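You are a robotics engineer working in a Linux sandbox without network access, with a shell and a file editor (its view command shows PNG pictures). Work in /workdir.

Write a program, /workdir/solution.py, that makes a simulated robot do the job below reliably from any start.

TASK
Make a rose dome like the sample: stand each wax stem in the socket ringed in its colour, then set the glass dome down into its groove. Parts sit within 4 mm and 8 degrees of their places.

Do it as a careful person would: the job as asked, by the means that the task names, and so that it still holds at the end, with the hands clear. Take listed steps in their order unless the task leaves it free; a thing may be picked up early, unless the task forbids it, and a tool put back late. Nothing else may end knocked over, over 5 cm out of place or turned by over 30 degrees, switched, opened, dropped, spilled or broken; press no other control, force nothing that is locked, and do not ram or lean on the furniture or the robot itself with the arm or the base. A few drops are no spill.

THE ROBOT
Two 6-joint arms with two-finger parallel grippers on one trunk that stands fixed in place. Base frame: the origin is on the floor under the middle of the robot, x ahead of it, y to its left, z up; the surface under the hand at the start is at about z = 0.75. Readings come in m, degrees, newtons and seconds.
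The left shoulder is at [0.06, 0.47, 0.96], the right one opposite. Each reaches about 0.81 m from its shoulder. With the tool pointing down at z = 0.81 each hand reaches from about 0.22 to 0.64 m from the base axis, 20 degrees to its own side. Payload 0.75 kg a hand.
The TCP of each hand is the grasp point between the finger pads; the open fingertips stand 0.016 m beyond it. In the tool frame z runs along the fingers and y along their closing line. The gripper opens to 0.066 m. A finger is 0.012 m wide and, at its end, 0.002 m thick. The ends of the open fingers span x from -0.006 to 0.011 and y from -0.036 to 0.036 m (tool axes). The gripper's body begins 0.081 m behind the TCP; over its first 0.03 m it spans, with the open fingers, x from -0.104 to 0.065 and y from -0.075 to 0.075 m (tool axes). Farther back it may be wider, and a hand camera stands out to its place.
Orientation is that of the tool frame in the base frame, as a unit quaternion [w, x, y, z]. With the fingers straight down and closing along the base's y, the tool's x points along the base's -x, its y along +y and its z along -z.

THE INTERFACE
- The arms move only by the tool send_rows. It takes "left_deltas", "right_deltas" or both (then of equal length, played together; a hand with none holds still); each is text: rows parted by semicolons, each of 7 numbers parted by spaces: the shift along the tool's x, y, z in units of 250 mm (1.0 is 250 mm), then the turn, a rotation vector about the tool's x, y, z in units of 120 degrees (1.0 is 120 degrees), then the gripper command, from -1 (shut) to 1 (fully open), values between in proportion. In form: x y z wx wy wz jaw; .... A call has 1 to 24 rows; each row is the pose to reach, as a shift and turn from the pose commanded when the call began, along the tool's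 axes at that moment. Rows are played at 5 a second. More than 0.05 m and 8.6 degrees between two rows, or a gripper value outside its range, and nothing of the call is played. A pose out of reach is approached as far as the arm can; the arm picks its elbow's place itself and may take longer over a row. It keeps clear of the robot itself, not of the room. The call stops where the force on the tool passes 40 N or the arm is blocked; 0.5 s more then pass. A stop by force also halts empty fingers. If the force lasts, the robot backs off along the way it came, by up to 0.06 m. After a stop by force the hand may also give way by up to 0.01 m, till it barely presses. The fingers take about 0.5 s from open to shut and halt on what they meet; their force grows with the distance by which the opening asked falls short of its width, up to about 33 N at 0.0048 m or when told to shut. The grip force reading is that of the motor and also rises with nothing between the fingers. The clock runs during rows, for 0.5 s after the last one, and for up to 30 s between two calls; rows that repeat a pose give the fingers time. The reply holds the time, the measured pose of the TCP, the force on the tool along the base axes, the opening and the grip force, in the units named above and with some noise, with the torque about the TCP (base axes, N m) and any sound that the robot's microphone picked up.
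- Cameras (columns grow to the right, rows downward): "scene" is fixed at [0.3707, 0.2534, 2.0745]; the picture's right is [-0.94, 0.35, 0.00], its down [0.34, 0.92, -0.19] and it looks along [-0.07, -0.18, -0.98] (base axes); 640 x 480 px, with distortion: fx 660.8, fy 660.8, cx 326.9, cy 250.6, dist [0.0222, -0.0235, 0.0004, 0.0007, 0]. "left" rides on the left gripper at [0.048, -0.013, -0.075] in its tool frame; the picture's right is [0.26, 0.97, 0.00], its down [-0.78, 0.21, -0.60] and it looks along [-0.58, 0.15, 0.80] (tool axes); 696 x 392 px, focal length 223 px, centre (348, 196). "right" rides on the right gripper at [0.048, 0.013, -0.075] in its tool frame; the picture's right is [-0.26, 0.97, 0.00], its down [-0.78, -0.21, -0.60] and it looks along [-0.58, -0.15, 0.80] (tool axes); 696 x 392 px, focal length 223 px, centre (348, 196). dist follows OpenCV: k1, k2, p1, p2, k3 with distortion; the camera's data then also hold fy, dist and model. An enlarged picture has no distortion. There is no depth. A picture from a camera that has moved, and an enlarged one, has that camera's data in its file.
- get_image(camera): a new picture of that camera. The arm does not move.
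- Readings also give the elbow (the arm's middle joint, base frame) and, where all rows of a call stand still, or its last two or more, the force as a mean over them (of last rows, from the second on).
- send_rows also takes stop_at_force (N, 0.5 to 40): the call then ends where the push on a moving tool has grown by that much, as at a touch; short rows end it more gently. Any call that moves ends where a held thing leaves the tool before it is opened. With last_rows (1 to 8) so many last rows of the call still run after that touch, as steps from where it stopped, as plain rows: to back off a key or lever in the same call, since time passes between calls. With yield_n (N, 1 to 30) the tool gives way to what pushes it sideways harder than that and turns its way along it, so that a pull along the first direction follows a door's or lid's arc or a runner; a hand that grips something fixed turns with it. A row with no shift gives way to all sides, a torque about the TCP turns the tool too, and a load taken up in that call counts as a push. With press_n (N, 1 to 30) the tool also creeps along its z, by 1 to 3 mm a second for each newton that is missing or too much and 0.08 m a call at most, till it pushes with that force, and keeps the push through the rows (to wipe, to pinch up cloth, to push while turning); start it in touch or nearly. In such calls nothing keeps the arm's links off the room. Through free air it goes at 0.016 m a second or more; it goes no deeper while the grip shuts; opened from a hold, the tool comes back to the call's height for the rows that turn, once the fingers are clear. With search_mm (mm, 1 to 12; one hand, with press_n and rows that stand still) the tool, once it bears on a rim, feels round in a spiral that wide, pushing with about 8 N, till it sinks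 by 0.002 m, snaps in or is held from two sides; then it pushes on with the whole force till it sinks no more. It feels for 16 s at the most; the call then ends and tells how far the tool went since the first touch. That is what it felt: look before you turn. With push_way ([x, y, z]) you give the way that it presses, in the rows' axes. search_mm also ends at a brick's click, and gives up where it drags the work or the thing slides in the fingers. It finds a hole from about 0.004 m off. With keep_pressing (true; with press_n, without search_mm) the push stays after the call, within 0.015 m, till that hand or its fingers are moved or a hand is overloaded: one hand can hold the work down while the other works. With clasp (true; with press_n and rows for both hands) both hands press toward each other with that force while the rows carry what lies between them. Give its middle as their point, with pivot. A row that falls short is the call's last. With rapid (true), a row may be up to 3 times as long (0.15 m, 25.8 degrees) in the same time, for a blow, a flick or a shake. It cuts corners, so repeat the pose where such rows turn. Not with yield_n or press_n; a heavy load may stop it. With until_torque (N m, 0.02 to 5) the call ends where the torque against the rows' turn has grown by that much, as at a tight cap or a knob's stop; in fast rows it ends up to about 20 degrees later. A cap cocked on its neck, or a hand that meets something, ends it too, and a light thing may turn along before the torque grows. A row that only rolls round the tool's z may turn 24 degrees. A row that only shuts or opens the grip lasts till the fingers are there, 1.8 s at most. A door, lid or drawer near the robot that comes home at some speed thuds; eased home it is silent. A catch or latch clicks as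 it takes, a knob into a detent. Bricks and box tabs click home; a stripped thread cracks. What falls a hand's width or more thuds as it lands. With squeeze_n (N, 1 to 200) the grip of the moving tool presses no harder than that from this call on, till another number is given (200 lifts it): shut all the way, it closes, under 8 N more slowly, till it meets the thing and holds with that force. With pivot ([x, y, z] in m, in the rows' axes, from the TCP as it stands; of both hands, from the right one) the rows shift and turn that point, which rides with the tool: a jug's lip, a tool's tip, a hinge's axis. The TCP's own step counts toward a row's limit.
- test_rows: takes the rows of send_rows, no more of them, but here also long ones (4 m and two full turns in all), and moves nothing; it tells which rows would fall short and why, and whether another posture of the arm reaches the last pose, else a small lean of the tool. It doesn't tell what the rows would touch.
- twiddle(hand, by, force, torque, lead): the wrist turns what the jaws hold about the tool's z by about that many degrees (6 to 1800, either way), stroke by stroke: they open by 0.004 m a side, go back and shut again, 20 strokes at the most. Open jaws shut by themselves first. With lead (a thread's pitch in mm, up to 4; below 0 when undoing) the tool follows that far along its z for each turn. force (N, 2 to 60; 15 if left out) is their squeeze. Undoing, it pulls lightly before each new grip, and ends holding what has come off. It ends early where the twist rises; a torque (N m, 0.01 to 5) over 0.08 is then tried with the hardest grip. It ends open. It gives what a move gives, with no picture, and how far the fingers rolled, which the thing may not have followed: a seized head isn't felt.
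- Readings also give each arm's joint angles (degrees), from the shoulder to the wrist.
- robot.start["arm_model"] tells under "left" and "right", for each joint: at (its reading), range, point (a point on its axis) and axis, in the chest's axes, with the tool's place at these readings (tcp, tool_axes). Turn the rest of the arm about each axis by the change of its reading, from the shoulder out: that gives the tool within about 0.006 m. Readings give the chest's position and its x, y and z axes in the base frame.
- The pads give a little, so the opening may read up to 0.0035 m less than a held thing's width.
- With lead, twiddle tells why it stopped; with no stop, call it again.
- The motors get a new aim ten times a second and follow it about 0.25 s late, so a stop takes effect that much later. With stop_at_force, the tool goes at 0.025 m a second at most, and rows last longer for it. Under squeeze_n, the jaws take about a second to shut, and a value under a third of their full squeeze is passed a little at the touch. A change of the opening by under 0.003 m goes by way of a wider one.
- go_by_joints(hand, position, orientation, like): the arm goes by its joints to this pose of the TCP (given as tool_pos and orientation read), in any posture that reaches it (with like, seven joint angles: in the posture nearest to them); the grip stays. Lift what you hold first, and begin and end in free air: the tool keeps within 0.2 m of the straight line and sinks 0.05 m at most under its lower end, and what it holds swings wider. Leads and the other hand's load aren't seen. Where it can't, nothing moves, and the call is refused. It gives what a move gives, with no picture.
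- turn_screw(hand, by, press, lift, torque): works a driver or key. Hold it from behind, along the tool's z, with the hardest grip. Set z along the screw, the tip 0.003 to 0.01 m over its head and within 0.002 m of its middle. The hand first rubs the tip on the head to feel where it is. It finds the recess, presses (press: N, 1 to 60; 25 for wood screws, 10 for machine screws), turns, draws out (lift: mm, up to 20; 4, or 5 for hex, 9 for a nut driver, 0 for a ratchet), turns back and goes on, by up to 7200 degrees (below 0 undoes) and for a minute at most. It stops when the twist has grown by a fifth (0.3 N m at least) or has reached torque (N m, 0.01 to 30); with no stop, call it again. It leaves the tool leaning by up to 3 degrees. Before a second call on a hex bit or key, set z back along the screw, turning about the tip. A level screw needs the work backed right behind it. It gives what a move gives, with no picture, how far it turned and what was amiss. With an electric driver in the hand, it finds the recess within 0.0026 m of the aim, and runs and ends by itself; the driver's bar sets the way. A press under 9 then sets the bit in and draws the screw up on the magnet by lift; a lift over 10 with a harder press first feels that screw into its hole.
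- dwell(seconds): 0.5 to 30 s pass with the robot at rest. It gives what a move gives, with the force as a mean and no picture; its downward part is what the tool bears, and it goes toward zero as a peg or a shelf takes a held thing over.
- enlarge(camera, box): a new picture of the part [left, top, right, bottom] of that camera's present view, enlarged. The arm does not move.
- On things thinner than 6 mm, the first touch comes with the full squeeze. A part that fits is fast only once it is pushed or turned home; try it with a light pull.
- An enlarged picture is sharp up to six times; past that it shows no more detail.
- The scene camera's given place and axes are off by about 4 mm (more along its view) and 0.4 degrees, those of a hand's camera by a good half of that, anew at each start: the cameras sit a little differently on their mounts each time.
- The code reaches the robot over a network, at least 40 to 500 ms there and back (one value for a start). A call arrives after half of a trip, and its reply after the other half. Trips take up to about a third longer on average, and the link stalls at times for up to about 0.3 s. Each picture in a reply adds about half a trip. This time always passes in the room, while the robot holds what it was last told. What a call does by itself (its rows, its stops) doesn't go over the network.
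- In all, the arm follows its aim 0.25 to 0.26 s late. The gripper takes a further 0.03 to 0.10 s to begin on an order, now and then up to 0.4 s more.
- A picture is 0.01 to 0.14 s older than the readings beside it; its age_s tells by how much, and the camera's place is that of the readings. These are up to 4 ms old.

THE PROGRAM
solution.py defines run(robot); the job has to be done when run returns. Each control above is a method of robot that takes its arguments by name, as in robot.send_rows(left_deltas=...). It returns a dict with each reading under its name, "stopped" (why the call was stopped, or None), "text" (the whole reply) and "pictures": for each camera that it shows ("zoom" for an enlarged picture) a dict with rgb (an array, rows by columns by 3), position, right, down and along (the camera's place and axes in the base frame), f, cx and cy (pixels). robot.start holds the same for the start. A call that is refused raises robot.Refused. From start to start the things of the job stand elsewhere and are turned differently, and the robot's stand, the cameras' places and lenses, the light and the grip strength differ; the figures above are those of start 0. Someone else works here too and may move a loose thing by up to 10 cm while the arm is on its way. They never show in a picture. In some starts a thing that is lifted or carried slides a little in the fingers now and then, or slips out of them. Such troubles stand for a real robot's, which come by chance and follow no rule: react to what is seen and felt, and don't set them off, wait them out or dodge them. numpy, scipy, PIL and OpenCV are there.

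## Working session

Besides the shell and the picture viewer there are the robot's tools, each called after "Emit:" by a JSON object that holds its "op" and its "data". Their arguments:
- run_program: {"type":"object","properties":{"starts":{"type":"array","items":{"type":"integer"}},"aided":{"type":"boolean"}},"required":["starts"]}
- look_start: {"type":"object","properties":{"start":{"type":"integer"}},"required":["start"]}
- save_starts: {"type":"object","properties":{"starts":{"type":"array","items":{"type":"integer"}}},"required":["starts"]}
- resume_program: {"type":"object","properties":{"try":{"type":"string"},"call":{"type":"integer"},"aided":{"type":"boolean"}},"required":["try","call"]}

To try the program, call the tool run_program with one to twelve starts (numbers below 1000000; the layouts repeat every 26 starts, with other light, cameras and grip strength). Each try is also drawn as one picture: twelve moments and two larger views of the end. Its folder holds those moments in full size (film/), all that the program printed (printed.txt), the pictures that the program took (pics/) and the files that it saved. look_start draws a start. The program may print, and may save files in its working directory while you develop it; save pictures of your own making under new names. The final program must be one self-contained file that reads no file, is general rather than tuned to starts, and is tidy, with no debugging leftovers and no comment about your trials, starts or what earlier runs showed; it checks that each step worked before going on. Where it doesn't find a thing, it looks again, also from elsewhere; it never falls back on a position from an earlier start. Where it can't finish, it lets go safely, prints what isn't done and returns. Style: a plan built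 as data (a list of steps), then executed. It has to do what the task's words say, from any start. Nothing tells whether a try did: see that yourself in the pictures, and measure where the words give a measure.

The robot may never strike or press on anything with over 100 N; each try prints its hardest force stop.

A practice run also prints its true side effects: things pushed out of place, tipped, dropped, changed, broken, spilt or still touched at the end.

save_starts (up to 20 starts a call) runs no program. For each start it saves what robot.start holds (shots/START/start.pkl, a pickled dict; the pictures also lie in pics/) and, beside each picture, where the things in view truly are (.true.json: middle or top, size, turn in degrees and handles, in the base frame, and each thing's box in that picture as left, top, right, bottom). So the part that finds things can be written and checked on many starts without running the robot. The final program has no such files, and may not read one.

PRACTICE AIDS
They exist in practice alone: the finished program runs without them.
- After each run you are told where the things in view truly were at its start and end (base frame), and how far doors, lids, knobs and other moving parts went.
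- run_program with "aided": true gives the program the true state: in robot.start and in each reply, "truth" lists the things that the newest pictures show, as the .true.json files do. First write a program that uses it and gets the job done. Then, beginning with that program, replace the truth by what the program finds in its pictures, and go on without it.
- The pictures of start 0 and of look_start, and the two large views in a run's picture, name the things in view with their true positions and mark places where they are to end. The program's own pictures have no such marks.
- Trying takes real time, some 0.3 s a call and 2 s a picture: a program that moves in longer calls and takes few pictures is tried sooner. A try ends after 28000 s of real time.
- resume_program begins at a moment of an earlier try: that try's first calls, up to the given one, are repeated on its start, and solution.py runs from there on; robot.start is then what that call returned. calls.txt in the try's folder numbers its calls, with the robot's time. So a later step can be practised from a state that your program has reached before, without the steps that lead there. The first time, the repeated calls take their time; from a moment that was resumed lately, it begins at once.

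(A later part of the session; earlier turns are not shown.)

```bash
cd /workdir; cat src/30_view.py src/40_parts.py
```

```text
# ---------------------------------------------------------------- pictures

class View:
    """A picture with its camera's pose. `field(name)` tells, from 0 to 1, how much each
    pixel looks like that material."""

    def __init__(self, rgb, camera, f, cx, cy):
        self.rgb, self.camera, self.f, self.centre = rgb, camera, f, np.array([cx, cy]) - 0.5
        self.seen = np.ones(rgb.shape[:2], np.float32)
        self.fields = {}

    @property
    def origin(self):
        return self.camera[:3, 3]

    def project(self, points, camera=None):
        camera = self.camera if camera is None else camera
        local = (points - camera[:3, 3]) @ camera[:3, :3]
        return self.centre + self.f * local[..., :2] / np.maximum(local[..., 2:], 1e-3)

    def rays(self, pixels):
        flat = (np.asarray(pixels, float) - self.centre) / self.f
        return unit(flat @ self.camera[:3, :2].T + self.camera[:3, 2])

    def on_level(self, pixels, height):
        rays = self.rays(pixels)
        return self.origin + rays * ((height - self.origin[2]) / rays[..., 2])[..., None]

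    def scale(self, point):
        """Pixels per metre at a point."""
        return self.f / max((point - self.origin) @ self.camera[:3, 2], 0.02)

    def around(self, pixel, half):
        """The square part of this view around a pixel."""
        left, top = np.maximum(np.round(pixel).astype(int) - half, 0)
        return View(self.rgb[top:top + 2 * half, left:left + 2 * half], self.camera, self.f,
                    *(self.centre + 0.5 - [left, top]))

    def field(self, name, blur=0.0):
        key = name, round(blur, 1)
        if key not in self.fields:
            self.fields[key] = (cv2.GaussianBlur(self.field(name), (0, 0), key[1]) if key[1]
                                else self.material(name).astype(np.float32))
        return self.fields[key]

    def material(self, name):
        image = cv2.GaussianBlur(self.rgb, (0, 0), 0.7)
        light = image.max(axis=2)
        red, green, blue = np.moveaxis(np.log(image + 8), 2, 0)
        rg, gb = red - green, green - blue
        return {
            "green": lambda: ramp(rg, -0.02, -0.17) * ramp(gb, 0.05, 0.2) * ramp(light, 8, 18),
            "red": lambda: ramp(rg, 0.55, 0.85) * ramp(gb, 0.9, 0.6),
            "yellow": lambda: (ramp(gb, 0.55, 0.8) * ramp(rg, 0.6, 0.45) * ramp(rg, -0.05, 0.05)
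                               * ramp(light, 50, 90)),
            "pink": lambda: (ramp(rg, 0.15, 0.3) * ramp(gb, 0.1, 0.0) * ramp(rg, 1.0, 0.8)
                             * ramp(light, 70, 120)),
            "gold": lambda: ramp(gb, 0.5, 0.9) * ramp(rg, 0.0, 0.1),
            "wood": lambda: ramp(gb, 0.15, 0.3) * ramp(rg, 0.05, 0.12) * ramp(light, 90, 120),
            "brown": lambda: ramp(rg + gb, 0.05, 0.22) * ramp(rg, 0, 0.07) * ramp(light, 160, 120),
            "pale": lambda: ramp(rg + gb, 0.18, 0.1) * ramp(light, 120, 150),
            "shade": lambda: -red,
        }[name]()

    def hide(self, pieces, margin=2):
        """Marks what lies behind these convex solids as not seen."""
        for corners in pieces:
            if np.min((corners - self.origin) @ self.camera[:3, 2]) > 0.005:
                hull = cv2.convexHull(np.round(self.project(corners)).astype(np.int32))
                cv2.fillConvexPoly(self.seen, hull, 0)
                cv2.polylines(self.seen, [hull], True, 0, 2 * margin + 1)

    def hiding(self, parts, margin=4):
        """A copy of the view in which these parts are hidden."""
        view = copy(self)
        view.seen = self.seen.copy()
        view.hide([solid for part in parts for solid in part.solids], margin)
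        return view

    def find_edges(self, name, pixels, outward, reach):
        """Along each outward normal, where the material ends, and how clearly."""
        steps = np.arange(-reach - 3, reach + 3.01, 0.5)
        track = pixels[:, None] + outward[:, None] * steps[:, None]
        kernel = -np.arange(-6, 7) * np.exp(-np.arange(-6, 7) ** 2 / 18)
        kernel = (kernel / kernel[:6].sum()).astype(np.float32)
        drop = cv2.filter2D(sample(self.field(name), track), -1, kernel[None])
        drop *= cv2.erode(sample(self.seen, track), np.ones((1, 11), np.uint8))
        drop, steps = drop[:, 5:-5], steps[5:-5]
        best = np.argmax((drop * (1 - 0.3 * (steps / reach) ** 2))[:, 1:-1], axis=1) + 1
        before, peak, after = (drop[np.arange(len(best)), best + k] for k in (-1, 0, 1))
        fine = np.clip(0.5 * (before - after) / np.minimum(before - 2 * peak + after, -1e-6), -1, 1)
        return pixels + outward * (steps[best] + 0.5 * fine)[:, None], peak


def sample(image, pixels):
    """Bilinear values of an image; zero outside it."""
    flat = pixels.reshape(-1, 2).astype(np.float32)
    grid = np.resize(flat, (len(flat) // 1024 + 1, 1024, 2))
    return cv2.remap(image, grid, None, cv2.INTER_LINEAR).ravel()[:len(flat)].reshape(pixels.shape[:-1])


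def outline(view, corners, spacing):
    """Points along the outline of a convex solid in a view, and their outward normals there."""
    pixels = view.project(corners)
    order = cv2.convexHull(pixels.astype(np.float32), returnPoints=False).ravel()
    ends = np.roll(order, -1)
    sides = pixels[ends] - pixels[order]
    run = np.concatenate([[0], np.cumsum(norm(sides, axis=1))])
    at = np.linspace(0, run[-1], int(np.clip(run[-1] / spacing, 16, 400)), endpoint=False)
    side = np.searchsorted(run, at, side="right") - 1
    share = ((at - run[side]) / (run[side + 1] - run[side]))[:, None]
    points = corners[order[side]] * (1 - share) + corners[ends[side]] * share
    normals = unit(sides[side][:, ::-1] * [1, -1])
    return points, normals * np.sign(np.sum((view.project(points) - pixels.mean(0)) * normals))


def best_shift(view, marks, reach):
    """The shift in the picture, within `reach` pixels, that best lays weighted marks on their
    materials; marks are (material, pixels, weight)."""
    reach = int(reach)
    total = np.zeros((2 * reach + 1, 2 * reach + 1), np.float32)
    for name, pixels, weight in marks:
        padded = np.pad(view.field(name, 1.5), 2 * reach + 1)
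        for u, v in np.round(pixels).astype(int) + reach + 1:
            window = padded[max(v, 0):max(v + 2 * reach + 1, 0), max(u, 0):max(u + 2 * reach + 1, 0)]
            if window.shape == total.shape:
                total += weight / len(pixels) * window
    row, column = np.unravel_index(np.argmax(total), total.shape)
    return np.array([column, row]) - reach, total[row, column]


def solve(residuals, count, rounds=6):
    """Robust least squares over unknowns that each have a unit Gaussian prior. Gives the
    unknowns, their covariance and the residuals."""
    x = np.zeros(count)
    for index in range(rounds):
        gap = residuals(x)
        if index % 2 == 0:
            slopes = np.stack([(residuals(x + 1e-4 * e) - gap) / 1e-4 for e in np.eye(count)], axis=1)
        width = max(1.5, 2 * np.median(abs(gap))) if len(gap) else 1
        weighted = slopes.T / (1 + (gap / width) ** 2)
        stiffness = weighted @ slopes + np.eye(count)
        x = x - np.linalg.solve(stiffness, weighted @ gap + x)
    return x, np.linalg.inv(stiffness), residuals(x)


class Eyes:
    """Takes pictures, balances their colours and gives them their calibrated poses."""

    def __init__(self, robot, arms):
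        self.robot, self.arms = robot, arms
        picture = robot.start["pictures"]["scene"]
        axes = np.stack([picture["right"], picture["down"], picture["along"]], axis=1)
        self.scene_pose = pose(rot(rotvec(axes)), picture["position"])
        self.scene_lens = picture["f"], picture["cx"], picture["cy"], picture["rgb"].shape[1::-1]
        self.whites = {name: [] for name in ("scene", *arms)}

    def pose_and_lens(self, name):
        if name == "scene":
            return self.scene_pose, self.scene_lens
        return self.arms[name].tip @ self.arms[name].eye, HAND_LENS

    def balance(self, name, view):
        """Scales a view's colours so that the table top is a light grey."""
        rows, columns = np.nonzero(view.seen[::4, ::4])
        ahead = view.on_level(4 * np.stack([columns, rows], axis=1), TABLE)[:, 0] > 0.33
        pixels = view.rgb[4 * rows[ahead], 4 * columns[ahead]]
        light = pixels.max(axis=1)
        pale = pixels[(pixels.min(axis=1) > 0.72 * light) & (light > 110)]
        gain = 1.0
        if len(pale) > 1000:
            gain = 200 / np.median(pale[:, 1])
            pale = pale[pale.max(axis=1) < 250]
        if len(pale) > 1000:
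            self.whites[name].append(np.median(pale / pale[:, 1:2], axis=0))
        view.rgb *= gain / np.median(self.whites[name] or [np.ones(3)], axis=0)

    def crop(self, name, box):
        """An enlarged view of a box in a camera's picture."""
        picture = self.robot.enlarge(camera=name, box=[int(round(x)) for x in box])["pictures"]["zoom"]
        view = View(picture["rgb"].astype(np.float32), self.pose_and_lens(name)[0],
                    picture["f"], picture["cx"], picture["cy"])
        for arm in self.arms.values():
            view.hide([apply(arm.tip, piece) for piece in finger_solids(arm.opening)])
        self.balance(name, view)
        return view

    def look(self, name, points, margin):
        """The closest view that holds these points with a margin around them."""
        self.arms[name].rest()
        camera, (f, cx, cy, size) = self.pose_and_lens(name)
        local = apply(inverse(camera), np.atleast_2d(points))
        depth = np.maximum(local[:, 2:], 0.02)
        pixels, pad = [cx, cy] + f * local[:, :2] / depth, f * margin / depth
        low, high = np.clip([(pixels - pad).min(0), (pixels + pad).max(0)], 0, size)
        half = np.clip(np.max((high - low) / size), 1 / 6, 1) * np.array(size) / 2
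        middle = np.clip((low + high) / 2, half, size - half)
        return self.crop(name, [*(middle - half), *(middle + half)])

    def tiles(self, name):
        """The whole picture of a camera as four enlarged views."""
        for arm in self.arms.values():
            arm.rest()
        size = np.array(self.pose_and_lens(name)[1][3])
        return [self.crop(name, [*(size * corner), *(size * np.add(corner, 0.525))])
                for corner in itertools.product((0, 0.475), repeat=2)]


MAP_CORNER, MAP_SIZE, MAP_LEVEL = np.array([0.85, 0.65]), (1200, 720), TABLE + 0.008


def top_view(tiles):
    """Views taken from one place, joined into a view straight down with a millimetre to the pixel."""
    origin = tiles[0].origin
    camera = pose([[0, -1, 0], [-1, 0, 0], [0, 0, -1]], origin)
    centre = 1000 * (MAP_CORNER - origin[:2])[::-1]
    view = View(np.zeros(MAP_SIZE[::-1] + (3,), np.float32), camera,
                1000 * (origin[2] - MAP_LEVEL), *centre)
    view.seen[:] = 0
    ground = view.on_level(np.stack(np.meshgrid(*map(np.arange, MAP_SIZE)), axis=-1), MAP_LEVEL)
    layers = []
    for tile in tiles:
        source = tile.project(ground).astype(np.float32)
        layers.append((cv2.remap(tile.seen, source, None, cv2.INTER_LINEAR) > 0.999,
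                       cv2.remap(tile.rgb, source, None, cv2.INTER_LINEAR)))
    for covered, rgb in sorted(layers, key=lambda layer: -layer[0].sum()):
        shared, new = covered & (view.seen > 0), covered & (view.seen == 0)
        gain = np.median((view.rgb[shared] + 1) / (rgb[shared] + 1)) if shared.sum() > 200 else 1
        view.rgb[new], view.seen[new] = gain * rgb[new], 1
    return view



# ---------------------------------------------------------------- parts

def lathe(profile, count=32):
    """The corners of a solid of revolution, from (radius, height) pairs in millimetres."""
    return np.vstack([circle(radius / 1000, height / 1000, count) for radius, height in profile])


@dataclass
class Piece:
    """A convex solid of one material. Between the heights in `span` its outline is true to
    `rough`, and shows as a step of at least `clarity` in the material's field."""
    material: str
    corners: np.ndarray
    rough: float = 0.0002
    span: tuple = (-1.0, 1.0)
    clarity: float = 0.35


def axis_frame(origin, axis):
    return pose(swing(UP, axis), origin)


# The plinth's frame lies in the middle of its top face, with x toward the red socket.
PLINTH_HEIGHT, PLINTH_RADIUS, GROOVE_DEPTH, SOCKET_DEPTH = 0.028, 0.058, 0.018, 0.018
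SOCKETS = {name: (colour, radius * heading(rad(angle))) for name, colour, radius, angle in [
    ("red rose", "red", 0.020, 0), ("yellow rose", "yellow", 0.020, 120),
    ("pink rose", "pink", 0.020, 240), ("left sprig", "green", 0.027, 60),
    ("front sprig", "green", 0.027, 180), ("right sprig", "green", 0.027, 300)]}
RINGS = [Piece(colour, place + circle(0.0072, 0, 32)) for colour, place in SOCKETS.values()]
PLINTH_BODY = Piece("brown", lathe([(57.1, -25.65), (58, -10.85), (56.2, -8.95), (39, 0)], 72),
                    0.0003, span=(-1, -0.008))

# The dome's frame lies in the middle of its rim.
DOME_RADIUS, KNOB_HEIGHT, KNOB_RADIUS = 0.047, 0.152, 0.0123
GLASS = Piece("shade", lathe([(47, 0), (47, 95), (45, 107), (39, 118), (29, 127), (14, 133)], 64),
              0.0007, clarity=0.04)
KNOB = Piece("gold", lathe([(9, 140), (12.3, 145), (12.3, 159), (8, 165), (2, 167)]), 0.001)

BLOCK_SIZE = np.array([0.17, 0.11, 0.025])
BLOCK = Piece("wood", BLOCK_SIZE * list(itertools.product((-0.5, 0.5), (-0.5, 0.5), (0, 1))), 0.001)

STALK_RADIUS = 0.002
STEM_LENGTH = {"green": 0.062, "yellow": 0.070, "pink": 0.092, "red": 0.114}
ROSE_HEAD = np.array([(4, -24.5), (7.5, -23), (10.5, -19), (13, -13), (15, -6), (9, 0)])
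SPRIG_LEAVES = np.array([(3, 27), (7, 34), (10, 42), (10, 48), (4.5, 55), (1, 62)])
SPRIG_BUD = [(2.4, 44), (4.3, 50), (4.3, 55.5), (0.9, 62)]


def head_profile(colour):
    return SPRIG_LEAVES if colour == "green" else ROSE_HEAD + [0, 1000 * STEM_LENGTH[colour]]


def head_middle(colour):
    return STEM_LENGTH[colour] - (0.019 if colour == "green" else 0.011)


def bare_length(colour):
    return 0.026 if colour == "green" else STEM_LENGTH[colour] - 0.031


def lying_slope(colour):
    """How steeply a stem rises from foot to head when it lies on a level surface."""
    radius, height = head_profile(colour).T / 1000
    return np.arctan(np.max((radius - STALK_RADIUS) / height))


@dataclass(eq=False)
class Part:
    """Something to be handled. Its frame lies at its foot, with z toward its top; its `gauge` is
    what the fingers' opening reads when they hold it."""
    frame: np.ndarray

    @property
    def foot(self):
        return self.frame[:3, 3]

    @property
    def axis(self):
        return self.frame[:3, 2]

    @property
    def ends(self):
        return self.foot + np.outer([0, self.length], self.axis)

    @property
    def middle(self):
        return self.ends.mean(axis=0)


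class Dome(Part):
    name, length, mass, gauge, pieces = "dome", 0.167, 0.15, 0.023, [GLASS, KNOB]

    @property
    def solids(self):
        return [apply(self.frame, piece.corners) for piece in self.pieces]

    @property
    def balls(self):
        shell = lathe([(37, height) for height in range(10, 116, 15)] + [(22, 124), (3, 157)], 14)
        return balls(apply(self.frame, shell), 0.012)

    def measure(self, views, shift, turn):
        """The fit of this part in some views, within about `shift` and `turn` of where it is."""
        knob = self.foot + KNOB_HEIGHT * self.axis
        moves = (grid(*[np.linspace(-2, 2, 25)] * 3) * shift) @ self.frame[:3, :3].T
        scores = sum(sample(view.field("gold", round(0.006 * view.scale(knob))), view.project(knob + moves))
                     for view in views)
        rough = shifted(self.frame, moves[np.argmax(scores - 4 * norm(moves, axis=1))])
        return fit_outline(views, self.pieces, rough, np.minimum(shift, 0.003), turn * LEVEL,
                           (0.008, 0.005, 0.003, 0.0015), pivot=KNOB_HEIGHT)


@dataclass(eq=False)
class Stem(Part):
    colour: str
    mass, gauge = 0.0, 0.003

    @property
    def name(self):
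        return self.colour + " stem"

    @property
    def length(self):
        return STEM_LENGTH[self.colour]

    @property
    def pieces(self):
        """The stalk and the head."""
        bare = bare_length(self.colour)
        stalk = Piece("green", lathe([(1.2, 0), (1.85, 1.5), (1.85, 1000 * bare + 10)], 16),
                      span=(-1, bare - 0.001))
        if self.colour == "green":
            return [stalk, Piece("green", lathe(SPRIG_BUD), 0.0003, span=(0.051, 1))]
        return [stalk, Piece(self.colour, lathe(head_profile(self.colour)), 0.0012, span=(bare + 0.01, 1))]

    @property
    def solids(self):
        return [apply(self.frame, corners)
                for corners in (self.pieces[0].corners, lathe(head_profile(self.colour) * [1.15, 1]))]

    @property
    def balls(self):
        radius, height = np.vstack([(2, 0), (2, 1000 * bare_length(self.colour)),
                                    head_profile(self.colour)]).T / 1000
        along = np.arange(0.002, self.length - 0.005, 0.003)
        size = np.minimum(0.93 * np.interp(along, height, radius), self.length + 0.005 - along)
        return balls(self.foot + np.outer(along, self.axis), size)

    def measure(self, views, shift, turn):
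        """The fit of this part in some views, within about `shift` and `turn` of where it is."""
        return fit_outline(views, self.pieces, search_stem(views, self, shift, turn), np.minimum(shift, 0.002),
                           np.minimum(turn, 0.04) * LEVEL, (0.002, 0.001), pivot=self.length / 2)


def stem_scores(view, colour, heads, axes, blur):
    """How well a stem, at each of these head places and directions, explains a view: up to 1
    for the head, and 1 for every 30 mm of stalk that shows as a thin green line."""
    def cover(material, marks):
        pixels = view.project(feet[:, None] + marks @ plane)
        return sample(view.field(material, blur), pixels), sample(view.seen, pixels)

    feet, across = heads - head_middle(colour) * axes, np.cross(axes, unit(heads - view.origin))
    plane = np.stack([axes, unit(across)], axis=1)
    flank = [0, STALK_RADIUS + 0.002 + blur]
    blur = np.round(blur * view.scale(heads.mean(axis=0)))

    stalk = np.outer(np.arange(0.001, bare_length(colour), 0.002), [1, 0])
    line, seen = cover("green", stalk)
    line = line - (cover("green", stalk + flank)[0] + cover("green", stalk - flank)[0]) / 2
    score = np.sum((line - 0.12) * seen, axis=1) * norm(across, axis=1) * 0.002 / 0.03

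    head = head_profile(colour)[1:5, ::-1] / 1000
    inner = np.vstack([head * [1, share] for share in (-0.55, 0, 0.55)])
    outer = np.vstack([(head + [0, 0.005]) * [1, side] for side in (-1, 1)]
                      + [[STEM_LENGTH[colour] + 0.005, 0]] * 2)
    for marks, weight in (inner, 1.0), (outer, -0.6):
        share, seen = cover(colour, marks)
        score += weight * np.mean(share * seen + 0.25 * (1 - seen), axis=1)
    return score


def search_stem(views, stem, shift, turn):
    """The stem's best frame near a guess, by a random search that narrows round by round."""
    random = np.random.default_rng(0)
    heads, axes = (stem.foot + head_middle(stem.colour) * stem.axis)[None], stem.axis[None]
    for share, blur in (1, 0.003), (0.45, 0.002), (0.2, 0.002), (0.1, 0.001), (0.04, 0.001):
        parents = random.integers(len(heads), size=1500)
        noise = share * random.normal(size=(2, 1500, 3)) * random.random((2, 1500, 1)) * 1.5
        heads = np.vstack([heads, heads[parents] + (shift * noise[0]) @ stem.frame[:3, :3].T])
        turns = (turn * noise[1]) @ stem.frame[:3, :3].T
        axes = np.vstack([axes, unit(axes[parents] + np.cross(turns, axes[parents]))])
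        scores = sum(stem_scores(view, stem.colour, heads, axes, blur) for view in views)
        best = np.argsort(-scores)[:25]
        heads, axes = heads[best], axes[best]
    return pose(axes_from(axes[0], stem.frame[:3, 0]), heads[0] - head_middle(stem.colour) * axes[0])


@dataclass
class Fit:
    """A fitted frame. `support` is, for each view and piece, the share of the visible outline
    that was found; `doubt` is the uncertainty of the frame's origin."""
    frame: np.ndarray
    support: np.ndarray
    doubt: float


def match_outline(view, piece, frame, reach):
    """Rows of (point of the piece, edge found for it, normal / tolerance), and how many
    points were looked for."""
    scale = view.scale(frame[:3, 3])
    points, normals = outline(view, apply(frame, piece.corners), max(3.0, 0.0012 * scale))
    pixels, points = view.project(points), apply(inverse(frame), points)
    wanted = ((points[:, 2] > piece.span[0]) & (points[:, 2] < piece.span[1])
              & (sample(view.seen, pixels) > 0.99))
    edges, clarity = view.find_edges(piece.material, pixels, normals, max(2.5, round(reach * scale)))
    rows = np.hstack([points, edges, normals / np.hypot(0.7, piece.rough * scale)])
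    return rows[wanted & (clarity > piece.clarity)], wanted.sum()


def fit_outline(views, pieces, guess, shift, turn, reaches=(0.003, 0.002, 0.0012), slack=0.0003, pivot=0.0):
    """Moves a frame, by about `shift` and `turn` in its own axes, until the pieces' outlines lie
    on the edges in the views. It turns about the height `pivot`; each view may be off by `slack`."""
    def moved(x):
        return guess @ shifted(turned_about(pivot * UP, rot(x[3:6] * turn)), x[:3] * shift)

    def misses(x, k, rows):
        offset = x[6 + 2 * k:8 + 2 * k] * slack * views[k].scale(guess[:3, 3])
        pixels = views[k].project(apply(moved(x), rows[:, :3])) + offset
        return np.sum((pixels - rows[:, 3:5]) * rows[:, 5:], axis=1)

    x = np.zeros(6 + 2 * len(views))
    for reach in reaches:
        matches = [[match_outline(view, piece, moved(x), reach + piece.rough) for piece in pieces]
                   for view in views]
        tables = [np.vstack([rows for rows, _ in match]) for match in matches]
        x, spread, _ = solve(lambda x: np.concatenate(
            [misses(x, k, rows) for k, rows in enumerate(tables)]), len(x))
    support = [[np.sum(abs(misses(x, k, rows)) < 2) / max(count, 8) for rows, count in match]
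               for k, match in enumerate(matches)]
    return Fit(moved(x), np.array(support), norm(np.sqrt(np.diag(spread)[:3]) * shift))


def standing_stem(plinth, name):
    colour, place = SOCKETS[name]
    return Stem(plinth @ pose(position=place - SOCKET_DEPTH * UP), colour)


def align_plinth(view, guess, planted, reach):
    """The plinth's frame, moved across the view by up to `reach` so that its body, the free rings
    and the heads of the planted stems lie on their colours, and a score for that."""
    def marks(material, points, weight):
        return material, view.project(apply(guess, points)), weight

    scale = view.scale(guess[:3, 3])
    spots = [marks(colour, place + circle(0.0055, (name in planted) * (head_middle(colour) - SOCKET_DEPTH), 10),
                   1 / 6) for name, (colour, place) in SOCKETS.items()]
    shift, score = best_shift(view, spots + [marks("brown", circle(0.053, -0.009, 24), 0.5)], reach * scale)
    return shifted(guess, view.camera[:3, :2] @ shift / scale), score
```

```bash
cd /workdir; cat src/50_survey.py src/60_rig.py
```

```text
# ---------------------------------------------------------------- finding things in a top view

def blobs(view, material, blur, least):
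    """The pixels at which a blurred material peaks, strongest first."""
    field = cv2.GaussianBlur(view.field(material) * view.seen, (0, 0), blur)
    peaks = (field >= cv2.dilate(field, np.ones((15, 15), np.uint8))) & (field > least)
    rows, columns = np.nonzero(peaks)
    found = []
    for pixel in np.stack([columns, rows], axis=1)[np.argsort(-field[peaks])][:400]:
        if all(norm(pixel - other) > 2 * blur for other in found):
            found.append(pixel)
    return found


def find_plinth(top, planted):
    """The frame of the plinth whose rings are not under glass, or None."""
    brown = top.field("brown")
    offsets = np.hypot(*np.mgrid[-68:69, -68:69])
    inside, outside = (offsets > 40) & (offsets < 56), (offsets > 61) & (offsets < 68)
    top.fields["disc", 0] = cv2.filter2D(brown, -1, inside / inside.sum() - outside / outside.sum())
    options = [align_plinth(top.around(pixel, 80),
                            pose(rot_z(turn), top.on_level(pixel, TABLE + PLINTH_HEIGHT)), planted, 0.01)
               for pixel in blobs(top, "disc", 2, 0.35)[:4] for turn in rad(np.arange(0, 360, 6))]
    frame, score = max(options, key=lambda option: option[1], default=(None, 0))
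    if score < 0.55:
        return None
    return fit_outline([top], RINGS + [PLINTH_BODY], frame, 0.005 * LEVEL, 0.1 * UP, slack=0).frame


def find_table_edge(top, plinth):
    """The x of the table's near edge: the first long step down in brightness before the plinth."""
    column, row = top.project(plinth[:3, 3]).astype(int)
    shade, seen = (image[row:, max(column - 350, 0):column + 350]
                   for image in (top.field("shade"), top.seen))
    share = np.sum((shade[4:] - shade[:-4] > 0.15) * seen[4:], axis=1) / (seen[4:].sum(axis=1) + 1)
    return top.on_level([column, row + 4 + np.argmax(np.append(share, 1) > 0.55)], TABLE)[0]


def find_domes(top):
    """The domes that stand on the table, and those that stand on a plinth."""
    loose, mounted = [], []
    for pixel in blobs(top, "gold", 6, 0.4)[:8]:
        rim, base = (pose(position=top.on_level(pixel, floor + KNOB_HEIGHT) - KNOB_HEIGHT * UP)
                     for floor in (TABLE, TABLE + PLINTH_HEIGHT - GROOVE_DEPTH))
        body = fit_outline([top], [PLINTH_BODY], shifted(base, GROOVE_DEPTH * UP),
                           0.004 * LEVEL, 0, (0.007, 0.004, 0.002))
        glass = fit_outline([top], [GLASS], rim, 0.004 * LEVEL, 0, (0.005, 0.003))
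        if body.support[0, 0] > 0.35:
            mounted.append(Dome(base))
        elif glass.support[0, 0] > 0.5:
            loose.append(Dome(glass.frame))
    return loose, mounted


def find_block(top):
    """The drying block's frame, or None."""
    wood = (top.field("wood") * top.seen > 0.4).astype(np.uint8)
    wood = cv2.morphologyEx(wood, cv2.MORPH_CLOSE, np.ones((9, 9), np.uint8))
    wood = cv2.morphologyEx(wood, cv2.MORPH_OPEN, cv2.getStructuringElement(cv2.MORPH_ELLIPSE, (41, 41)))
    for shape in cv2.findContours(wood, cv2.RETR_EXTERNAL, cv2.CHAIN_APPROX_SIMPLE)[0]:
        rim = top.on_level(shape[:, 0], TABLE + BLOCK_SIZE[2] / 2)
        (x, y), sides, turn = cv2.minAreaRect((1000 * rim[:, :2]).astype(np.float32))
        if np.allclose(np.sort(sides)[::-1] / 1000, BLOCK_SIZE[:2], atol=0.03):
            guess = pose(rot_z(rad(turn + 90 * (sides[1] > sides[0]))), [x / 1000, y / 1000, TABLE])
            return fit_outline([top], [BLOCK], guess, 0.005 * LEVEL, 0.05 * UP, (0.008, 0.003)).frame
    return None


def find_stems(top, colour, count):
    """Up to `count` lying or leaning stems of a colour, the clearest first."""
    turns, rises = (grid.ravel() for grid in np.meshgrid(rad(np.arange(0, 360, 1.5)),
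                                                         [lying_slope(colour), rad(30), rad(45)]))
    axes = heading(turns) * np.cos(rises)[:, None] + UP * np.sin(rises)[:, None]
    heights = TABLE + STALK_RADIUS + head_middle(colour) * axes[:, 2]
    options = []
    for pixel in blobs(top, colour, 5, 0.45 if colour == "green" else 0.25)[:8]:
        for nudge in itertools.product((-3, 0, 3), repeat=2):
            heads = top.on_level(pixel + nudge, heights)
            scores = stem_scores(top, colour, heads, axes, 0.001) * np.where(rises > rad(20), 0.8, 1)
            best = np.argmax(scores)
            options.append((scores[best], pixel, heads[best], axes[best]))
    found = []
    for score, pixel, head, axis in sorted(options, key=lambda option: -option[0]):
        taken = [top.project(np.linspace(*stem.ends, 20)) for stem in found]
        if score > 0.35 and all(norm(line - pixel, axis=1).min() > 9 for line in taken):
            found.append(Stem(axis_frame(head - head_middle(colour) * axis, axis), colour))
    return found[:count]


# ---------------------------------------------------------------- the bench

WORK_DEPTH, CLUTTER_HEIGHT = 0.365, 0.115
DECK_FRONT, DECK_TOP = 0.185, 0.84


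def beyond(*excess):
    """Signed distance to a box or cylinder, from how far points are past each of its bounds."""
    excess = np.stack(excess)
    return norm(np.maximum(excess, 0), axis=0) + np.minimum(excess.max(axis=0), 0)


def distance_to_balls(points, spheres):
    """Distance to a cluster of spheres; only a lower bound for points far from it."""
    distance = np.full(points.shape[:-1], np.inf)
    for group in np.array_split(spheres, len(spheres) // 40 + 1):
        middle = group[:, :3].mean(axis=0)
        gaps = norm(points - middle, axis=-1) - np.max(norm(group[:, :3] - middle, axis=1) + group[:, 3])
        near = gaps < 0.1
        gaps[near] = np.min(cdist(points[near], group[:, :3]) - group[:, 3], axis=1)
        distance = np.minimum(distance, gaps)
    return distance


def gap_between(spheres, others):
    """The clearance between each set of spheres and some other spheres."""
    return np.min(distance_to_balls(spheres[..., :3], others) - spheres[..., 3], axis=-1)


class Bench:
    """Where everything on the table stands. All beyond the work strip counts as clutter."""

    def __init__(self):
        self.plinth = self.edge = self.dome = self.block = None
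        self.samples = []
        self.loose = []
        self.planted = set()

    def socket(self, name):
        return apply(self.plinth, SOCKETS[name][1][None])[0]

    def standing(self, without=()):
        return [standing_stem(self.plinth, name) for name in self.planted if name not in without]

    def free_socket(self, colour):
        return next(name for name in SOCKETS if SOCKETS[name][0] == colour and name not in self.planted)

    def remove(self, part):
        self.loose = [stem for stem in self.loose if stem is not part]
        self.dome = None if part is self.dome else self.dome

    def missing(self, colour):
        """How many stems of a colour are neither planted nor known to lie somewhere."""
        return (sum(ring == colour for ring, _ in SOCKETS.values())
                - sum(stem.colour == colour for stem in self.loose + self.standing()))

    def above_table(self, points):
        return beyond(points[..., 2] - TABLE, self.edge - 0.004 - points[..., 0])

    def distance(self, points, without=()):
        """From points to the nearest thing on the table, leaving out the parts and names given."""
        def cylinder(middle, radius, top):
            offset = points - middle
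            return beyond(np.hypot(offset[..., 0], offset[..., 1]) - radius, offset[..., 2] - top)

        ahead, height = self.edge + WORK_DEPTH - points[..., 0], points[..., 2] - TABLE
        gaps = [beyond(ahead, height - CLUTTER_HEIGHT),
                beyond(points[..., 0] - DECK_FRONT, points[..., 2] - DECK_TOP)]
        if "plinth" not in without:
            gaps += [cylinder(self.plinth[:3, 3], PLINTH_RADIUS, -0.009), cylinder(self.plinth[:3, 3], 0.04, 0)]
        for dome in [self.dome, *self.samples]:
            if dome and dome not in without:
                gaps += [cylinder(dome.foot, DOME_RADIUS + 0.003, 0.13), cylinder(dome.foot, 0.017, 0.17)]
        gaps += [cylinder(sample.foot, 0.08, 0.025) for sample in self.samples]
        if self.block is not None:
            local = abs(apply(inverse(self.block), points))
            gaps.append(beyond(*np.moveaxis(local - BLOCK_SIZE * [0.5, 0.5, 1], -1, 0)))
        gaps += [distance_to_balls(points, stem.balls)
                 for stem in self.loose + self.standing(without) if stem not in without]
        return np.min(gaps, axis=0)

    def room(self, spheres, without=(), table=True):
        """The clearance of each set of spheres."""
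        gaps = self.distance(spheres[..., :3], without)
        if table:
            gaps = np.minimum(gaps, self.above_table(spheres[..., :3]))
        return np.min(gaps - spheres[..., 3], axis=-1)

    def read_fixtures(self, top):
        """Takes the domes, the plinth, the table's edge and the block from a top view."""
        loose, mounted = find_domes(top)
        if self.plinth is not None:
            loose += [dome for dome in mounted if norm((dome.frame - self.plinth)[:2, 3]) < PLINTH_RADIUS]
        self.dome = self.dome or next(iter(loose), None)
        self.samples = [dome for dome in mounted if dome not in loose] or self.samples
        plinth = find_plinth(top.hiding(self.samples), self.planted)
        if plinth is not None and (self.plinth is None or norm((plinth - self.plinth)[:3, 3]) > 0.004):
            self.plinth = plinth
        if self.edge is None and self.plinth is not None:
            self.edge = find_table_edge(top, self.plinth)
        if self.edge is not None:
            depth = top.on_level(grid([0], range(len(top.seen))), TABLE)[:, 0] - self.edge
            top.seen[(depth < -0.05) | (depth > WORK_DEPTH + 0.03)] = 0
        block = find_block(top)
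        self.block = self.block if block is None else block

    def read_stems(self, top):
        """Adds the stems that a top view shows and that are still missing."""
        top = top.hiding(self.samples)
        top.hide(self.dome.solids[1:] if self.dome else [], 4)
        top.hide([apply(self.plinth, ring.corners) for ring in RINGS], 1)
        for colour in "red", "yellow", "pink", "green":
            if self.missing(colour):
                self.loose += find_stems(top.hiding(self.loose + self.standing(), 2), colour,
                                         self.missing(colour))


# ---------------------------------------------------------------- moving and looking

PARKED = rad([-35, -25, 100, 0, 105, 0])


def awkwardness(q):
    """A cost for postures near a joint's end, a straight wrist or a straight elbow."""
    ends = np.minimum(q - JOINT_LOW, JOINT_HIGH - q)
    cost = (np.sum(ramp(ends, rad(12), 0) ** 2, axis=-1) + 3 * ramp(abs(q[..., 4]), rad(28), rad(8)) ** 2
            + 2 * ramp(q[..., 2], rad(45), rad(15)) ** 2)
    return np.nan_to_num(cost, nan=np.inf)


class Rig:
    """The two arms, the cameras and what is known of the bench."""

    def __init__(self, robot):
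        self.arms = [Arm(robot, "left"), Arm(robot, "right")]
        self.eyes = Eyes(robot, {arm.name: arm for arm in self.arms})
        self.bench = Bench()
        self.random = np.random.default_rng(0)
        self.setbacks = 0

    def scatter(self, count):
        """Random costs that make a repeated step choose differently."""
        return 0.25 * self.setbacks * self.random.random(count)

    def other(self, arm):
        return self.arms[arm is self.arms[0]]

    def apart(self, arm, spheres):
        """The clearance between each set of spheres and the other arm."""
        other = self.other(arm)
        return gap_between(spheres, np.vstack(other.body(np.array([other.tip, *other.claimed]))))

    def room(self, arm, tips):
        spheres = arm.body(tips)
        return np.minimum(self.bench.room(spheres), self.apart(arm, spheres) - 0.015)

    def room_on_way(self, arm, stops):
        path = [q for a, b in zip(stops, stops[1:])
                for q in np.linspace(a, b, int(np.max(abs(b - a) * [3, 3, 3, 1, 1, 1]) / rad(5)) + 2)]
        return self.room(arm, np.array([arm.tip_at(q) for q in path]))

    def detours(self, start, goal):
        """Ever wider ways from one posture to another, as lists of stops."""
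        def raised(q, angle):
            return q - rad([0, angle, 0, 0, 0, 0])

        yield []
        for first, second in (6, 6), (0, 12), (12, 0), (12, 12), (0, 26), (26, 0), (26, 26), (42, 42):
            yield [raised(q, angle) for q, angle in ((start, first), (goal, second)) if angle]
        for _ in range(15):
            middle = raised((start + goal) / 2, 30) + rad(20) * self.random.normal(size=6)
            yield [raised(start, 15), np.clip(middle, JOINT_LOW + 0.5, JOINT_HIGH - 0.3), raised(goal, 15)]

    def find_way(self, arm, goal, margin=0.025):
        """The stops of a way to a posture that keeps clear of everything, or None."""
        best, least = None, 0.7 * margin
        for stops in self.detours(arm.q, goal):
            room = self.room_on_way(arm, [arm.q, *stops, goal])
            lack = min(margin, room[0] - 0.002, room[-1] - 0.002) - room.min()
            if lack < least and room.min() > min(0.003, room[0] - 0.002):
                best, least = [arm.q, *stops, goal], lack
            if least <= 0:
                break
        return best

    def travel(self, arm, goals, margin=0.025):
        """Brings an arm to the first of some postures to which there is a way."""
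        way = next(filter(None, (self.find_way(arm, goal, margin) for goal in np.atleast_2d(goals))), None)
        if way is None:
            raise Setback(f"there is no free way for the {arm.name} arm")
        for stop in way[1:]:
            arm.swing_to(stop)

    def park(self, arm):
        if np.max(abs(arm.q - PARKED)) > rad(5):
            self.travel(arm, PARKED, 0.04)
        if not arm.held and arm.jaw < FULL_OPENING - 0.001:
            arm.set_jaw(FULL_OPENING)

    def viewpoints(self, arm, target, distances, count=5000):
        """Random postures in which the hand's camera looks past the fingers at a target: joint
        angles, tip poses and the directions from the target to the camera."""
        sides = direction(self.random.uniform(0, 2 * np.pi, count),
                          np.arcsin(self.random.uniform(0.2, 1, count)))
        gaze = swing(unit([0.028, 0, 0] - arm.eye[:3, 3]), UP)
        axes = axes_from(-sides, self.random.normal(size=(count, 3))) @ gaze
        tips = pose(axes, target + sides * self.random.uniform(*distances, (count, 1)) - axes @ arm.eye[:3, 3])
        q = arm.postures(tips)
        rows, ways = np.nonzero(awkwardness(q) < 1.2)
        return q[rows, ways], tips[rows], sides[rows]

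    def watch(self, arm, points, cost, distances=(0.17, 0.3), without=()):
        """Takes a hand's camera to a free view of some points, from the side that costs least."""
        target = points.mean(axis=0)
        q, tips, sides = self.viewpoints(arm, target, distances)
        cameras = (tips @ arm.eye)[:, :3, 3]
        costs = (cost(sides) + 0.3 * awkwardness(q) + 0.08 * norm(q - arm.q, axis=1)
                 + 2 * norm(cameras - target, axis=1))
        checked = np.full(len(q), np.inf)
        for rows in np.array_split(np.argsort(costs), len(q) // 150 + 1):
            if not len(rows) or np.sum(checked < costs[rows[0]]) >= 8:
                break
            sight = balls(np.concatenate([np.linspace(point, cameras[rows], 50, axis=1)[:, 1:]
                                          for point in points], axis=1), 0)
            free = np.minimum(self.bench.room(sight, without, table=False), self.apart(arm, sight))
            room = self.room(arm, tips[rows])
            checked[rows] = np.where(room > 0.02, costs[rows] + 2 * ramp(free, 0.003, -0.003)
                                     + ramp(room, 0.05, 0), np.inf)
        best = np.argsort(checked)[[0, 1, 3, 7, 15, 30]]
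        self.travel(arm, q[best[np.isfinite(checked[best])]])

    def sight_plinth(self, arm, reach, tilt=0.0):
        """A hand camera's view of the plinth, and the plinth's frame as it shows there."""
        bench = self.bench
        view = self.eyes.look(arm.name, apply(bench.plinth, PLINTH_BODY.corners), 0.005 + reach)
        frame, _ = align_plinth(view, bench.plinth, bench.planted, reach)
        view = view.hiding([standing_stem(frame, name) for name in bench.planted]
                           + [hand.carried for hand in self.arms if isinstance(hand.held, Stem)])
        shift, turn = min(reach / 3, 0.01), np.array([tilt, tilt, 0.08])
        frame = fit_outline([view], RINGS, frame, shift, turn, (0.005, 0.003), 0).frame
        fit = fit_outline([view], RINGS + [PLINTH_BODY], frame, shift, turn, (0.005, 0.003, 0.0015, 0.001), 0)
        if fit.support.sum() < (3.5 if tilt else 1.8):
            raise Setback("the plinth is not where it was seen")
        return view, fit.frame


def clear_the_view(rig):
    """Raises both arms and swings them out to the sides."""
    for arm in rig.arms:
        arm.swing_to(np.concatenate([arm.q[:1], PARKED[1:5], arm.q[5:]]))
    for arm in rig.arms:
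        arm.swing_to(PARKED)


def top_views(rig):
    """Views of the whole bench: the scene camera's, then those of the hands from high over it."""
    yield top_view(rig.eyes.tiles("scene"))
    for arm in rig.arms:
        for bearing in 15, 55:
            rig.travel(arm, PARKED + rad([bearing + 35, 15, -15, 0, 10, 0]))
            tiles = rig.eyes.tiles(arm.name)
            rig.park(arm)
            yield top_view(tiles)


def survey(rig):
    """Finds the plinth, the dome and the stems that are not yet planted."""
    bench = rig.bench
    for arm in rig.arms:
        rig.park(arm)
    bench.dome, bench.loose = None, []
    for top in top_views(rig):
        bench.read_fixtures(top)
        if bench.plinth is not None:
            bench.read_stems(top)
            if bench.dome and not any(map(bench.missing, STEM_LENGTH)):
                return
    if bench.plinth is None:
        raise Setback("the plinth is not to be seen")


def calibrate(rig, arm, count=10):
    """Shows a hand's camera the plinth from many postures and fits the arm's errors to that."""
    plinth = rig.bench.plinth
    arm.errors = np.zeros(len(ERROR_SIZE))
    q, tips, sides = rig.viewpoints(arm, plinth[:3, 3], (0.17, 0.33), 1200)
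    q, tips = q[sides[:, 2] > 0.6], tips[sides[:, 2] > 0.6]
    room = np.concatenate([rig.room(arm, part) for part in np.array_split(tips, 6)])
    sightings, visited = [], []
    while len(sightings) < count and len(visited) < len(sightings) + 5:
        margin = 0.075 if len(sightings) < 2 else 0.055 if len(sightings) < 4 else 0.035
        novelty = np.min([norm((q - other) / q.std(axis=0), axis=1) for other in visited] or [0], axis=0)
        visited.append(q[np.argmax(novelty - 0.4 * norm(q - arm.q, axis=1) - 1000 * np.maximum(margin - room, 0))])
        with suppress(Setback):
            rig.travel(arm, visited[-1], margin)
            view, frame = rig.sight_plinth(arm, 0.05 if len(sightings) < 3 else 0.02, tilt=0.08)
            sightings.append((arm.q, inverse(view.camera) @ frame))
            misses = arm.calibrate(sightings, plinth)
    if len(sightings) < count or np.sort(misses)[-3] > 0.0016:
        raise Setback(f"the {arm.name} camera's views of the plinth do not agree")
    survey(rig)
    if rig.bench.plinth is not plinth:
        raise Setback("the plinth has been moved")
```

```bash
cd /workdir; cat src/70_grips.py
```

```text
# ---------------------------------------------------------------- choosing grips

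APPROACH, STAGING, HOVER = 0.04, 0.06, 0.01
PLANTING_LEANS = rad([48, 54, 60, 66, 72])
CARRYING_LEANS = rad([40, 55, 70, 85, 100, 115, 130, -55, -70, -85, -100, -115, -130])
RELOCATION_COST, HOPELESS = 2.0, 10.0


@dataclass
class Reach:
    """A tip pose, what it costs, and the posture from which the hand moves in to it."""
    cost: float
    tip: np.ndarray
    posture: np.ndarray


@dataclass
class Grip(Reach):
    """A way to take a part; `direct` if the part can go to its place without a new grip."""
    arm: Arm
    part: Part
    opening: float
    direct: bool = True

    @property
    def held(self):
        return in_hand(self.tip, self.part)


def in_hand(tip, part):
    """A part in the frame of a tip, with its y axis along the fingers' closing line."""
    axes = axes_from(part.axis, np.cross(tip[:3, 1], part.axis))
    if axes[:, 0] @ tip[:3, 2] > 0:
        axes = axes * [-1, -1, 1]
    return replace(part, frame=inverse(tip) @ pose(axes, part.foot))


def backed_off(tips, distance):
    return shifted(tips, -distance * tips[..., :3, 2])


def release_opening(stem):
    """A sprig drops with its leaves between the fingers; a rose only needs its stalk freed."""
    return 0.034 if stem.colour == "green" else 0.013


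def cheapest(options):
    return min((option for option in options if option and option.cost < HOPELESS),
               key=lambda option: option.cost, default=None)


def reach_costs(rig, arm, stations, without, wanted=0.008):
    """For (stack of tip poses, opening) stations passed one after another: what each pass costs
    in awkwardness and lack of room, and the posture in which it begins."""
    q = np.stack([arm.postures(tips) for tips, _ in stations])
    costs = awkwardness(q).max(axis=0) + HOPELESS * np.any(abs(np.diff(q, axis=0)) > rad(50), axis=(0, 3))
    ways, costs = costs.argmin(axis=1), costs.min(axis=1)
    room = np.where(costs < HOPELESS, np.inf, -np.inf)
    for tips, opening in stations[::-1]:
        for rows in np.array_split(np.nonzero(room > -0.004)[0], len(costs) // 300 + 1):
            body = arm.body(tips[rows], opening)
            floor = np.min(rig.bench.above_table(body) - body[..., 3], axis=1)
            room[rows] = np.where(floor < -0.0005, -np.inf,
                                  np.minimum(room[rows], rig.bench.room(body, without, table=False)))
    costs += np.where(room > -0.004, ramp(room, wanted, 0) ** 2 + 4 * ramp(room, 0.001, -0.004), np.inf)
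    return costs, q[0, np.arange(len(ways)), ways]


def stalk_grips(frames, leans, places, rolls):
    """Tip poses that touch stalks at `places` from the foot. The hand comes from the stalks' x
    side, turned by `rolls`; its fingers make the angles `leans` with the way to the foot, which
    is on the camera's side where the angle is positive."""
    fingers = -direction(np.asarray(rolls), np.pi / 2 - np.abs(leans))
    return frames @ pose(axes_from(fingers, np.multiply.outer(-np.sign(leans), UP)), np.multiply.outer(places, UP))


def taking_options(rig, arm, stem, leans):
    """The cheapest grip on a stem for each lean and place on its stalk."""
    places = np.linspace(0.016, bare_length(stem.colour) - 0.004, 7)
    lean, place, roll = grid(leans, places, rad([0, -10, 10, -20, 20, -32, 32, -45, 45])).T
    head, shut = stem.balls[stem.balls[:, 3] > 0.003], hand_balls(2 * STALK_RADIUS)
    best = {}
    for opening, price in (0.022, 0), (0.015, 0.15), (0.010, 0.5):
        tips = stalk_grips(pose(axes_from(stem.axis, UP), stem.foot), lean, place, roll)
        ends = apply(tips, np.vstack([solid[:4] for solid in finger_solids(opening)]))
        bite = np.minimum(rig.bench.above_table(ends).min(axis=1) / np.maximum(-tips[:, 2, 2], 0.1), 0.005)
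        tips = backed_off(tips, -bite[:, None])
        crowding = gap_between(balls(apply(tips, shut[:, :3]), shut[:, 3]), head)
        costs, q = reach_costs(rig, arm, [(station, opening) for station in (
            backed_off(tips, APPROACH), shifted(tips, APPROACH * UP), tips)], [stem])
        costs += (price + roll ** 2 + 2 * ramp(bite, 0.0045, 0.001) ** 2 + ramp(crowding, 0.002, -0.002) ** 2
                  + np.where((bite < 0.001) | (crowding < -0.002), np.inf, rig.scatter(len(costs))))
        for k in sorted(np.nonzero(costs < HOPELESS)[0], key=costs.__getitem__):
            best[lean[k], place[k]] = cheapest([best.get((lean[k], place[k])),
                                                Grip(costs[k], tips[k], q[k], arm, stem, opening)])
    return list(best.values())


def sinking_depth(held):
    """How deep a held stem can be put into its socket before the fingers come near the plinth."""
    ends = apply(inverse(held.frame), finger_section(0, 0))
    return min(SOCKET_DEPTH - 0.002, ends[:, 2].min() - 0.0015)


def planting(rig, arm, held, name, without=()):
    """The best way to bring a held stem to a socket."""
    bench, depth, opening = rig.bench, sinking_depth(held), release_opening(held)
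    frames = pose(axes_from(UP, heading(rad(np.arange(0, 360, 8.0)))), bench.socket(name) - depth * UP)
    tips = frames @ inverse(held.frame)
    entry = [backed_off(shifted(tips, (depth + HOVER) * UP), share * STAGING) for share in (1, 0.5, 0.25, 0)]
    costs, q = reach_costs(rig, arm, [(station, 2 * STALK_RADIUS) for station in entry]
                           + [(backed_off(tips, 0.02), opening), (tips, opening)], [*without, "plinth"], 0.005)
    passing = np.min([bench.room(balls(apply(station, held.balls[:, :3]), held.balls[:, 3]), without)
                      for station in entry], axis=0)
    gripped_at = inverse(held.frame)[2, 3]
    costs += (4 * ramp(passing, 0.003, -0.006) + ramp(depth, 0.016, 0.006) ** 2 + 8 * max(gripped_at - 0.035, 0)
              + HOPELESS * (depth < 0.006) + rig.scatter(len(costs)))
    k = np.argmin(costs)
    return Reach(costs[k], tips[k], q[k])


def handy_holds(colour):
    """Stems in the hand as they are usually held."""
    top = bare_length(colour) - 0.008
    holds = [(66, top)] + ([] if colour == "green" else [(54, 0.026), (54, top - 0.008)])
    return [Stem(inverse(backed_off(stalk_grips(pose(), rad(lean), place, 0.0), -0.003)), colour)
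            for lean, place in holds]


def planting_cost(rig, arm, name, without):
    """What it costs an arm to serve a socket with a stem held as it likes."""
    return min(HOPELESS, *(planting(rig, arm, held, name, without).cost for held in handy_holds(SOCKETS[name][0])))


def planting_order(rig):
    """The two far sprigs first, then the rest in the order that leaves the hands most room and
    does not take leaves past low rose heads."""
    bench = rig.bench

    @cache
    def trouble(name, earlier):
        bench.planted = {*first, *earlier}
        costs = [planting_cost(rig, arm, name, bench.loose) for arm in rig.arms]
        bench.planted = set()
        brushing = sum(ramp(STEM_LENGTH[SOCKETS[rose][0]], 0.095, 0.07) for rose in earlier)
        return 2 * min(costs) + 0.3 * min(max(costs), 3) + 8 * brushing * (name in sprigs)

    sprigs = [name for name in SOCKETS if SOCKETS[name][0] == "green"]
    first = sorted(sprigs, key=lambda name: -bench.socket(name)[0])[:2]
    return [*first, *min(itertools.permutations(name for name in SOCKETS if name not in first),
                         key=lambda rest: sum(trouble(name, frozenset(rest[:k])) for k, name in enumerate(rest)))]


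def resting_places(rig, stem, name):
    """Frames of free places to lay a stem, and what it would cost to plant it from each."""
    bench = rig.bench
    x, y, bearing = grid(bench.edge + np.arange(0.08, WORK_DEPTH - 0.05, 0.025),
                         np.arange(-0.45, 0.5, 0.035), rad(np.arange(0, 360, 24))).T
    axes = direction(bearing, np.full(len(x), lying_slope(stem.colour)))
    feet = np.stack([x, y, np.full(len(x), TABLE + 0.002)], axis=1) - axes * LEVEL * stem.length / 2
    lines = np.linspace(feet, feet + stem.length * axes, 5, axis=1)
    room = np.minimum(bench.room(balls(lines, 0), [stem], table=False), lines[..., 0].min(axis=1) - bench.edge - 0.02)
    frames, room = pose(axes_from(axes, UP), feet)[room > 0.025], room[room > 0.025]
    tips = stalk_grips(frames, rad(60), 0.024, 0.0)
    costs = np.min([reach_costs(rig, arm, [(tips, 0.022)], [stem], 0.02)[0] + planting_cost(rig, arm, name, [stem])
                    for arm in rig.arms], axis=0)
    costs += 0.5 * ramp(room, 0.06, 0.02) + norm(frames[:, :3, 3] - stem.foot, axis=1)
    best = np.argsort(costs)[:600:3]
    return frames[best], costs[best]


def laying(rig, arm, held, places, without=()):
    """The best way to lay a held stem in one of some resting places."""
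    tips = places[0] @ inverse(held.frame)
    tips = shifted(tips, max(TABLE + 0.001 - apply(tips, finger_section(0, 0.02))[..., 2].min(), 0) * UP)
    costs, q = reach_costs(rig, arm, [(station, 0.02) for station in (
        shifted(tips, APPROACH * UP), backed_off(tips, APPROACH), tips)], without, 0.015)
    k = np.argmin(costs + places[1])
    return Reach(0.5 * costs[k] + places[1][k], tips[k], q[k])


def best_grip(options, leaving, most=40):
    """The grip that costs least for taking and leaving together, or None."""
    best = None
    for grip in sorted(options, key=lambda grip: grip.cost)[:most]:
        if best is None or grip.cost < best.cost:
            best = cheapest([best, replace(grip, cost=grip.cost + leaving(grip).cost)])
    return best


def planting_grip(rig, stem, name):
    """The best grip for standing a stem in a socket straight from where it lies, or None."""
    return cheapest(best_grip(taking_options(rig, arm, stem, PLANTING_LEANS),
                              lambda grip: planting(rig, grip.arm, grip.held, name, [stem])) for arm in rig.arms)


def carrying_grip(rig, stem, name):
    """The best grip for laying a stem down where it is easy to take for a socket, or None."""
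    places = resting_places(rig, stem, name)
    grip = cheapest(best_grip(taking_options(rig, arm, stem, CARRYING_LEANS),
                              lambda grip: laying(rig, grip.arm, grip.held, places, [stem]), 12) for arm in rig.arms)
    return grip and replace(grip, cost=min(grip.cost + RELOCATION_COST, HOPELESS - 1), direct=False)


def stem_grip(rig, stems, name):
    """The best grip on any of some stems for a socket, direct or not, or None."""
    grip = cheapest(planting_grip(rig, stem, name) for stem in stems)
    if grip and grip.cost < RELOCATION_COST + 1:
        return grip
    return cheapest([grip, *(carrying_grip(rig, stem, name) for stem in stems)])


DOME_LIFT = PLINTH_HEIGHT - SOCKET_DEPTH + max(STEM_LENGTH.values()) + 0.018


def dome_grip(rig, dome):
    """The best grip on the dome's knob and the tip pose in which it then hangs over the plinth."""
    tilt, bearing, turn = grid(rad([-1, -15, -25, -35, -45, -55, -65, 15, 30, 45, 60]),
                               rad(np.arange(0, 360, 15)), rad([0, -20, 20, -45, 45])).T

    def tips(foot, share):
        frames = pose(axes_from(UP, heading(bearing + share * turn)), foot)
        return backed_off(stalk_grips(frames, tilt, np.full(len(tilt), KNOB_HEIGHT), 0 * tilt), -0.011)

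    seat = rig.bench.plinth[:3, 3] - GROOVE_DEPTH * UP
    lifted, over = (foot * LEVEL + (TABLE + DOME_LIFT) * UP for foot in (dome.foot, seat))
    take, hang = tips(dome.foot, 0), tips(over, 1)
    stations = [backed_off(take, STAGING), take, *(tips(lifted + share * (over - lifted), share)
                                                   for share in (0, 0.5, 1)), tips(seat, 1)]
    options = []
    for arm in rig.arms:
        costs, q = reach_costs(rig, arm, [(station, FULL_OPENING) for station in stations], [dome], 0.03)
        costs += 0.5 * (abs(tilt) - 0.4) ** 2 + 0.5 * (tilt > 0) + 0.3 * abs(turn) + rig.scatter(len(costs))
        k = np.argmin(costs)
        options.append((Grip(costs[k], take[k], q[k], arm, dome, FULL_OPENING), hang[k]))
    grip, hang = min(options, key=lambda option: option[0].cost)
    if grip.cost > HOPELESS:
        raise Setback("neither hand can carry the dome to the plinth")
    return grip, hang
```

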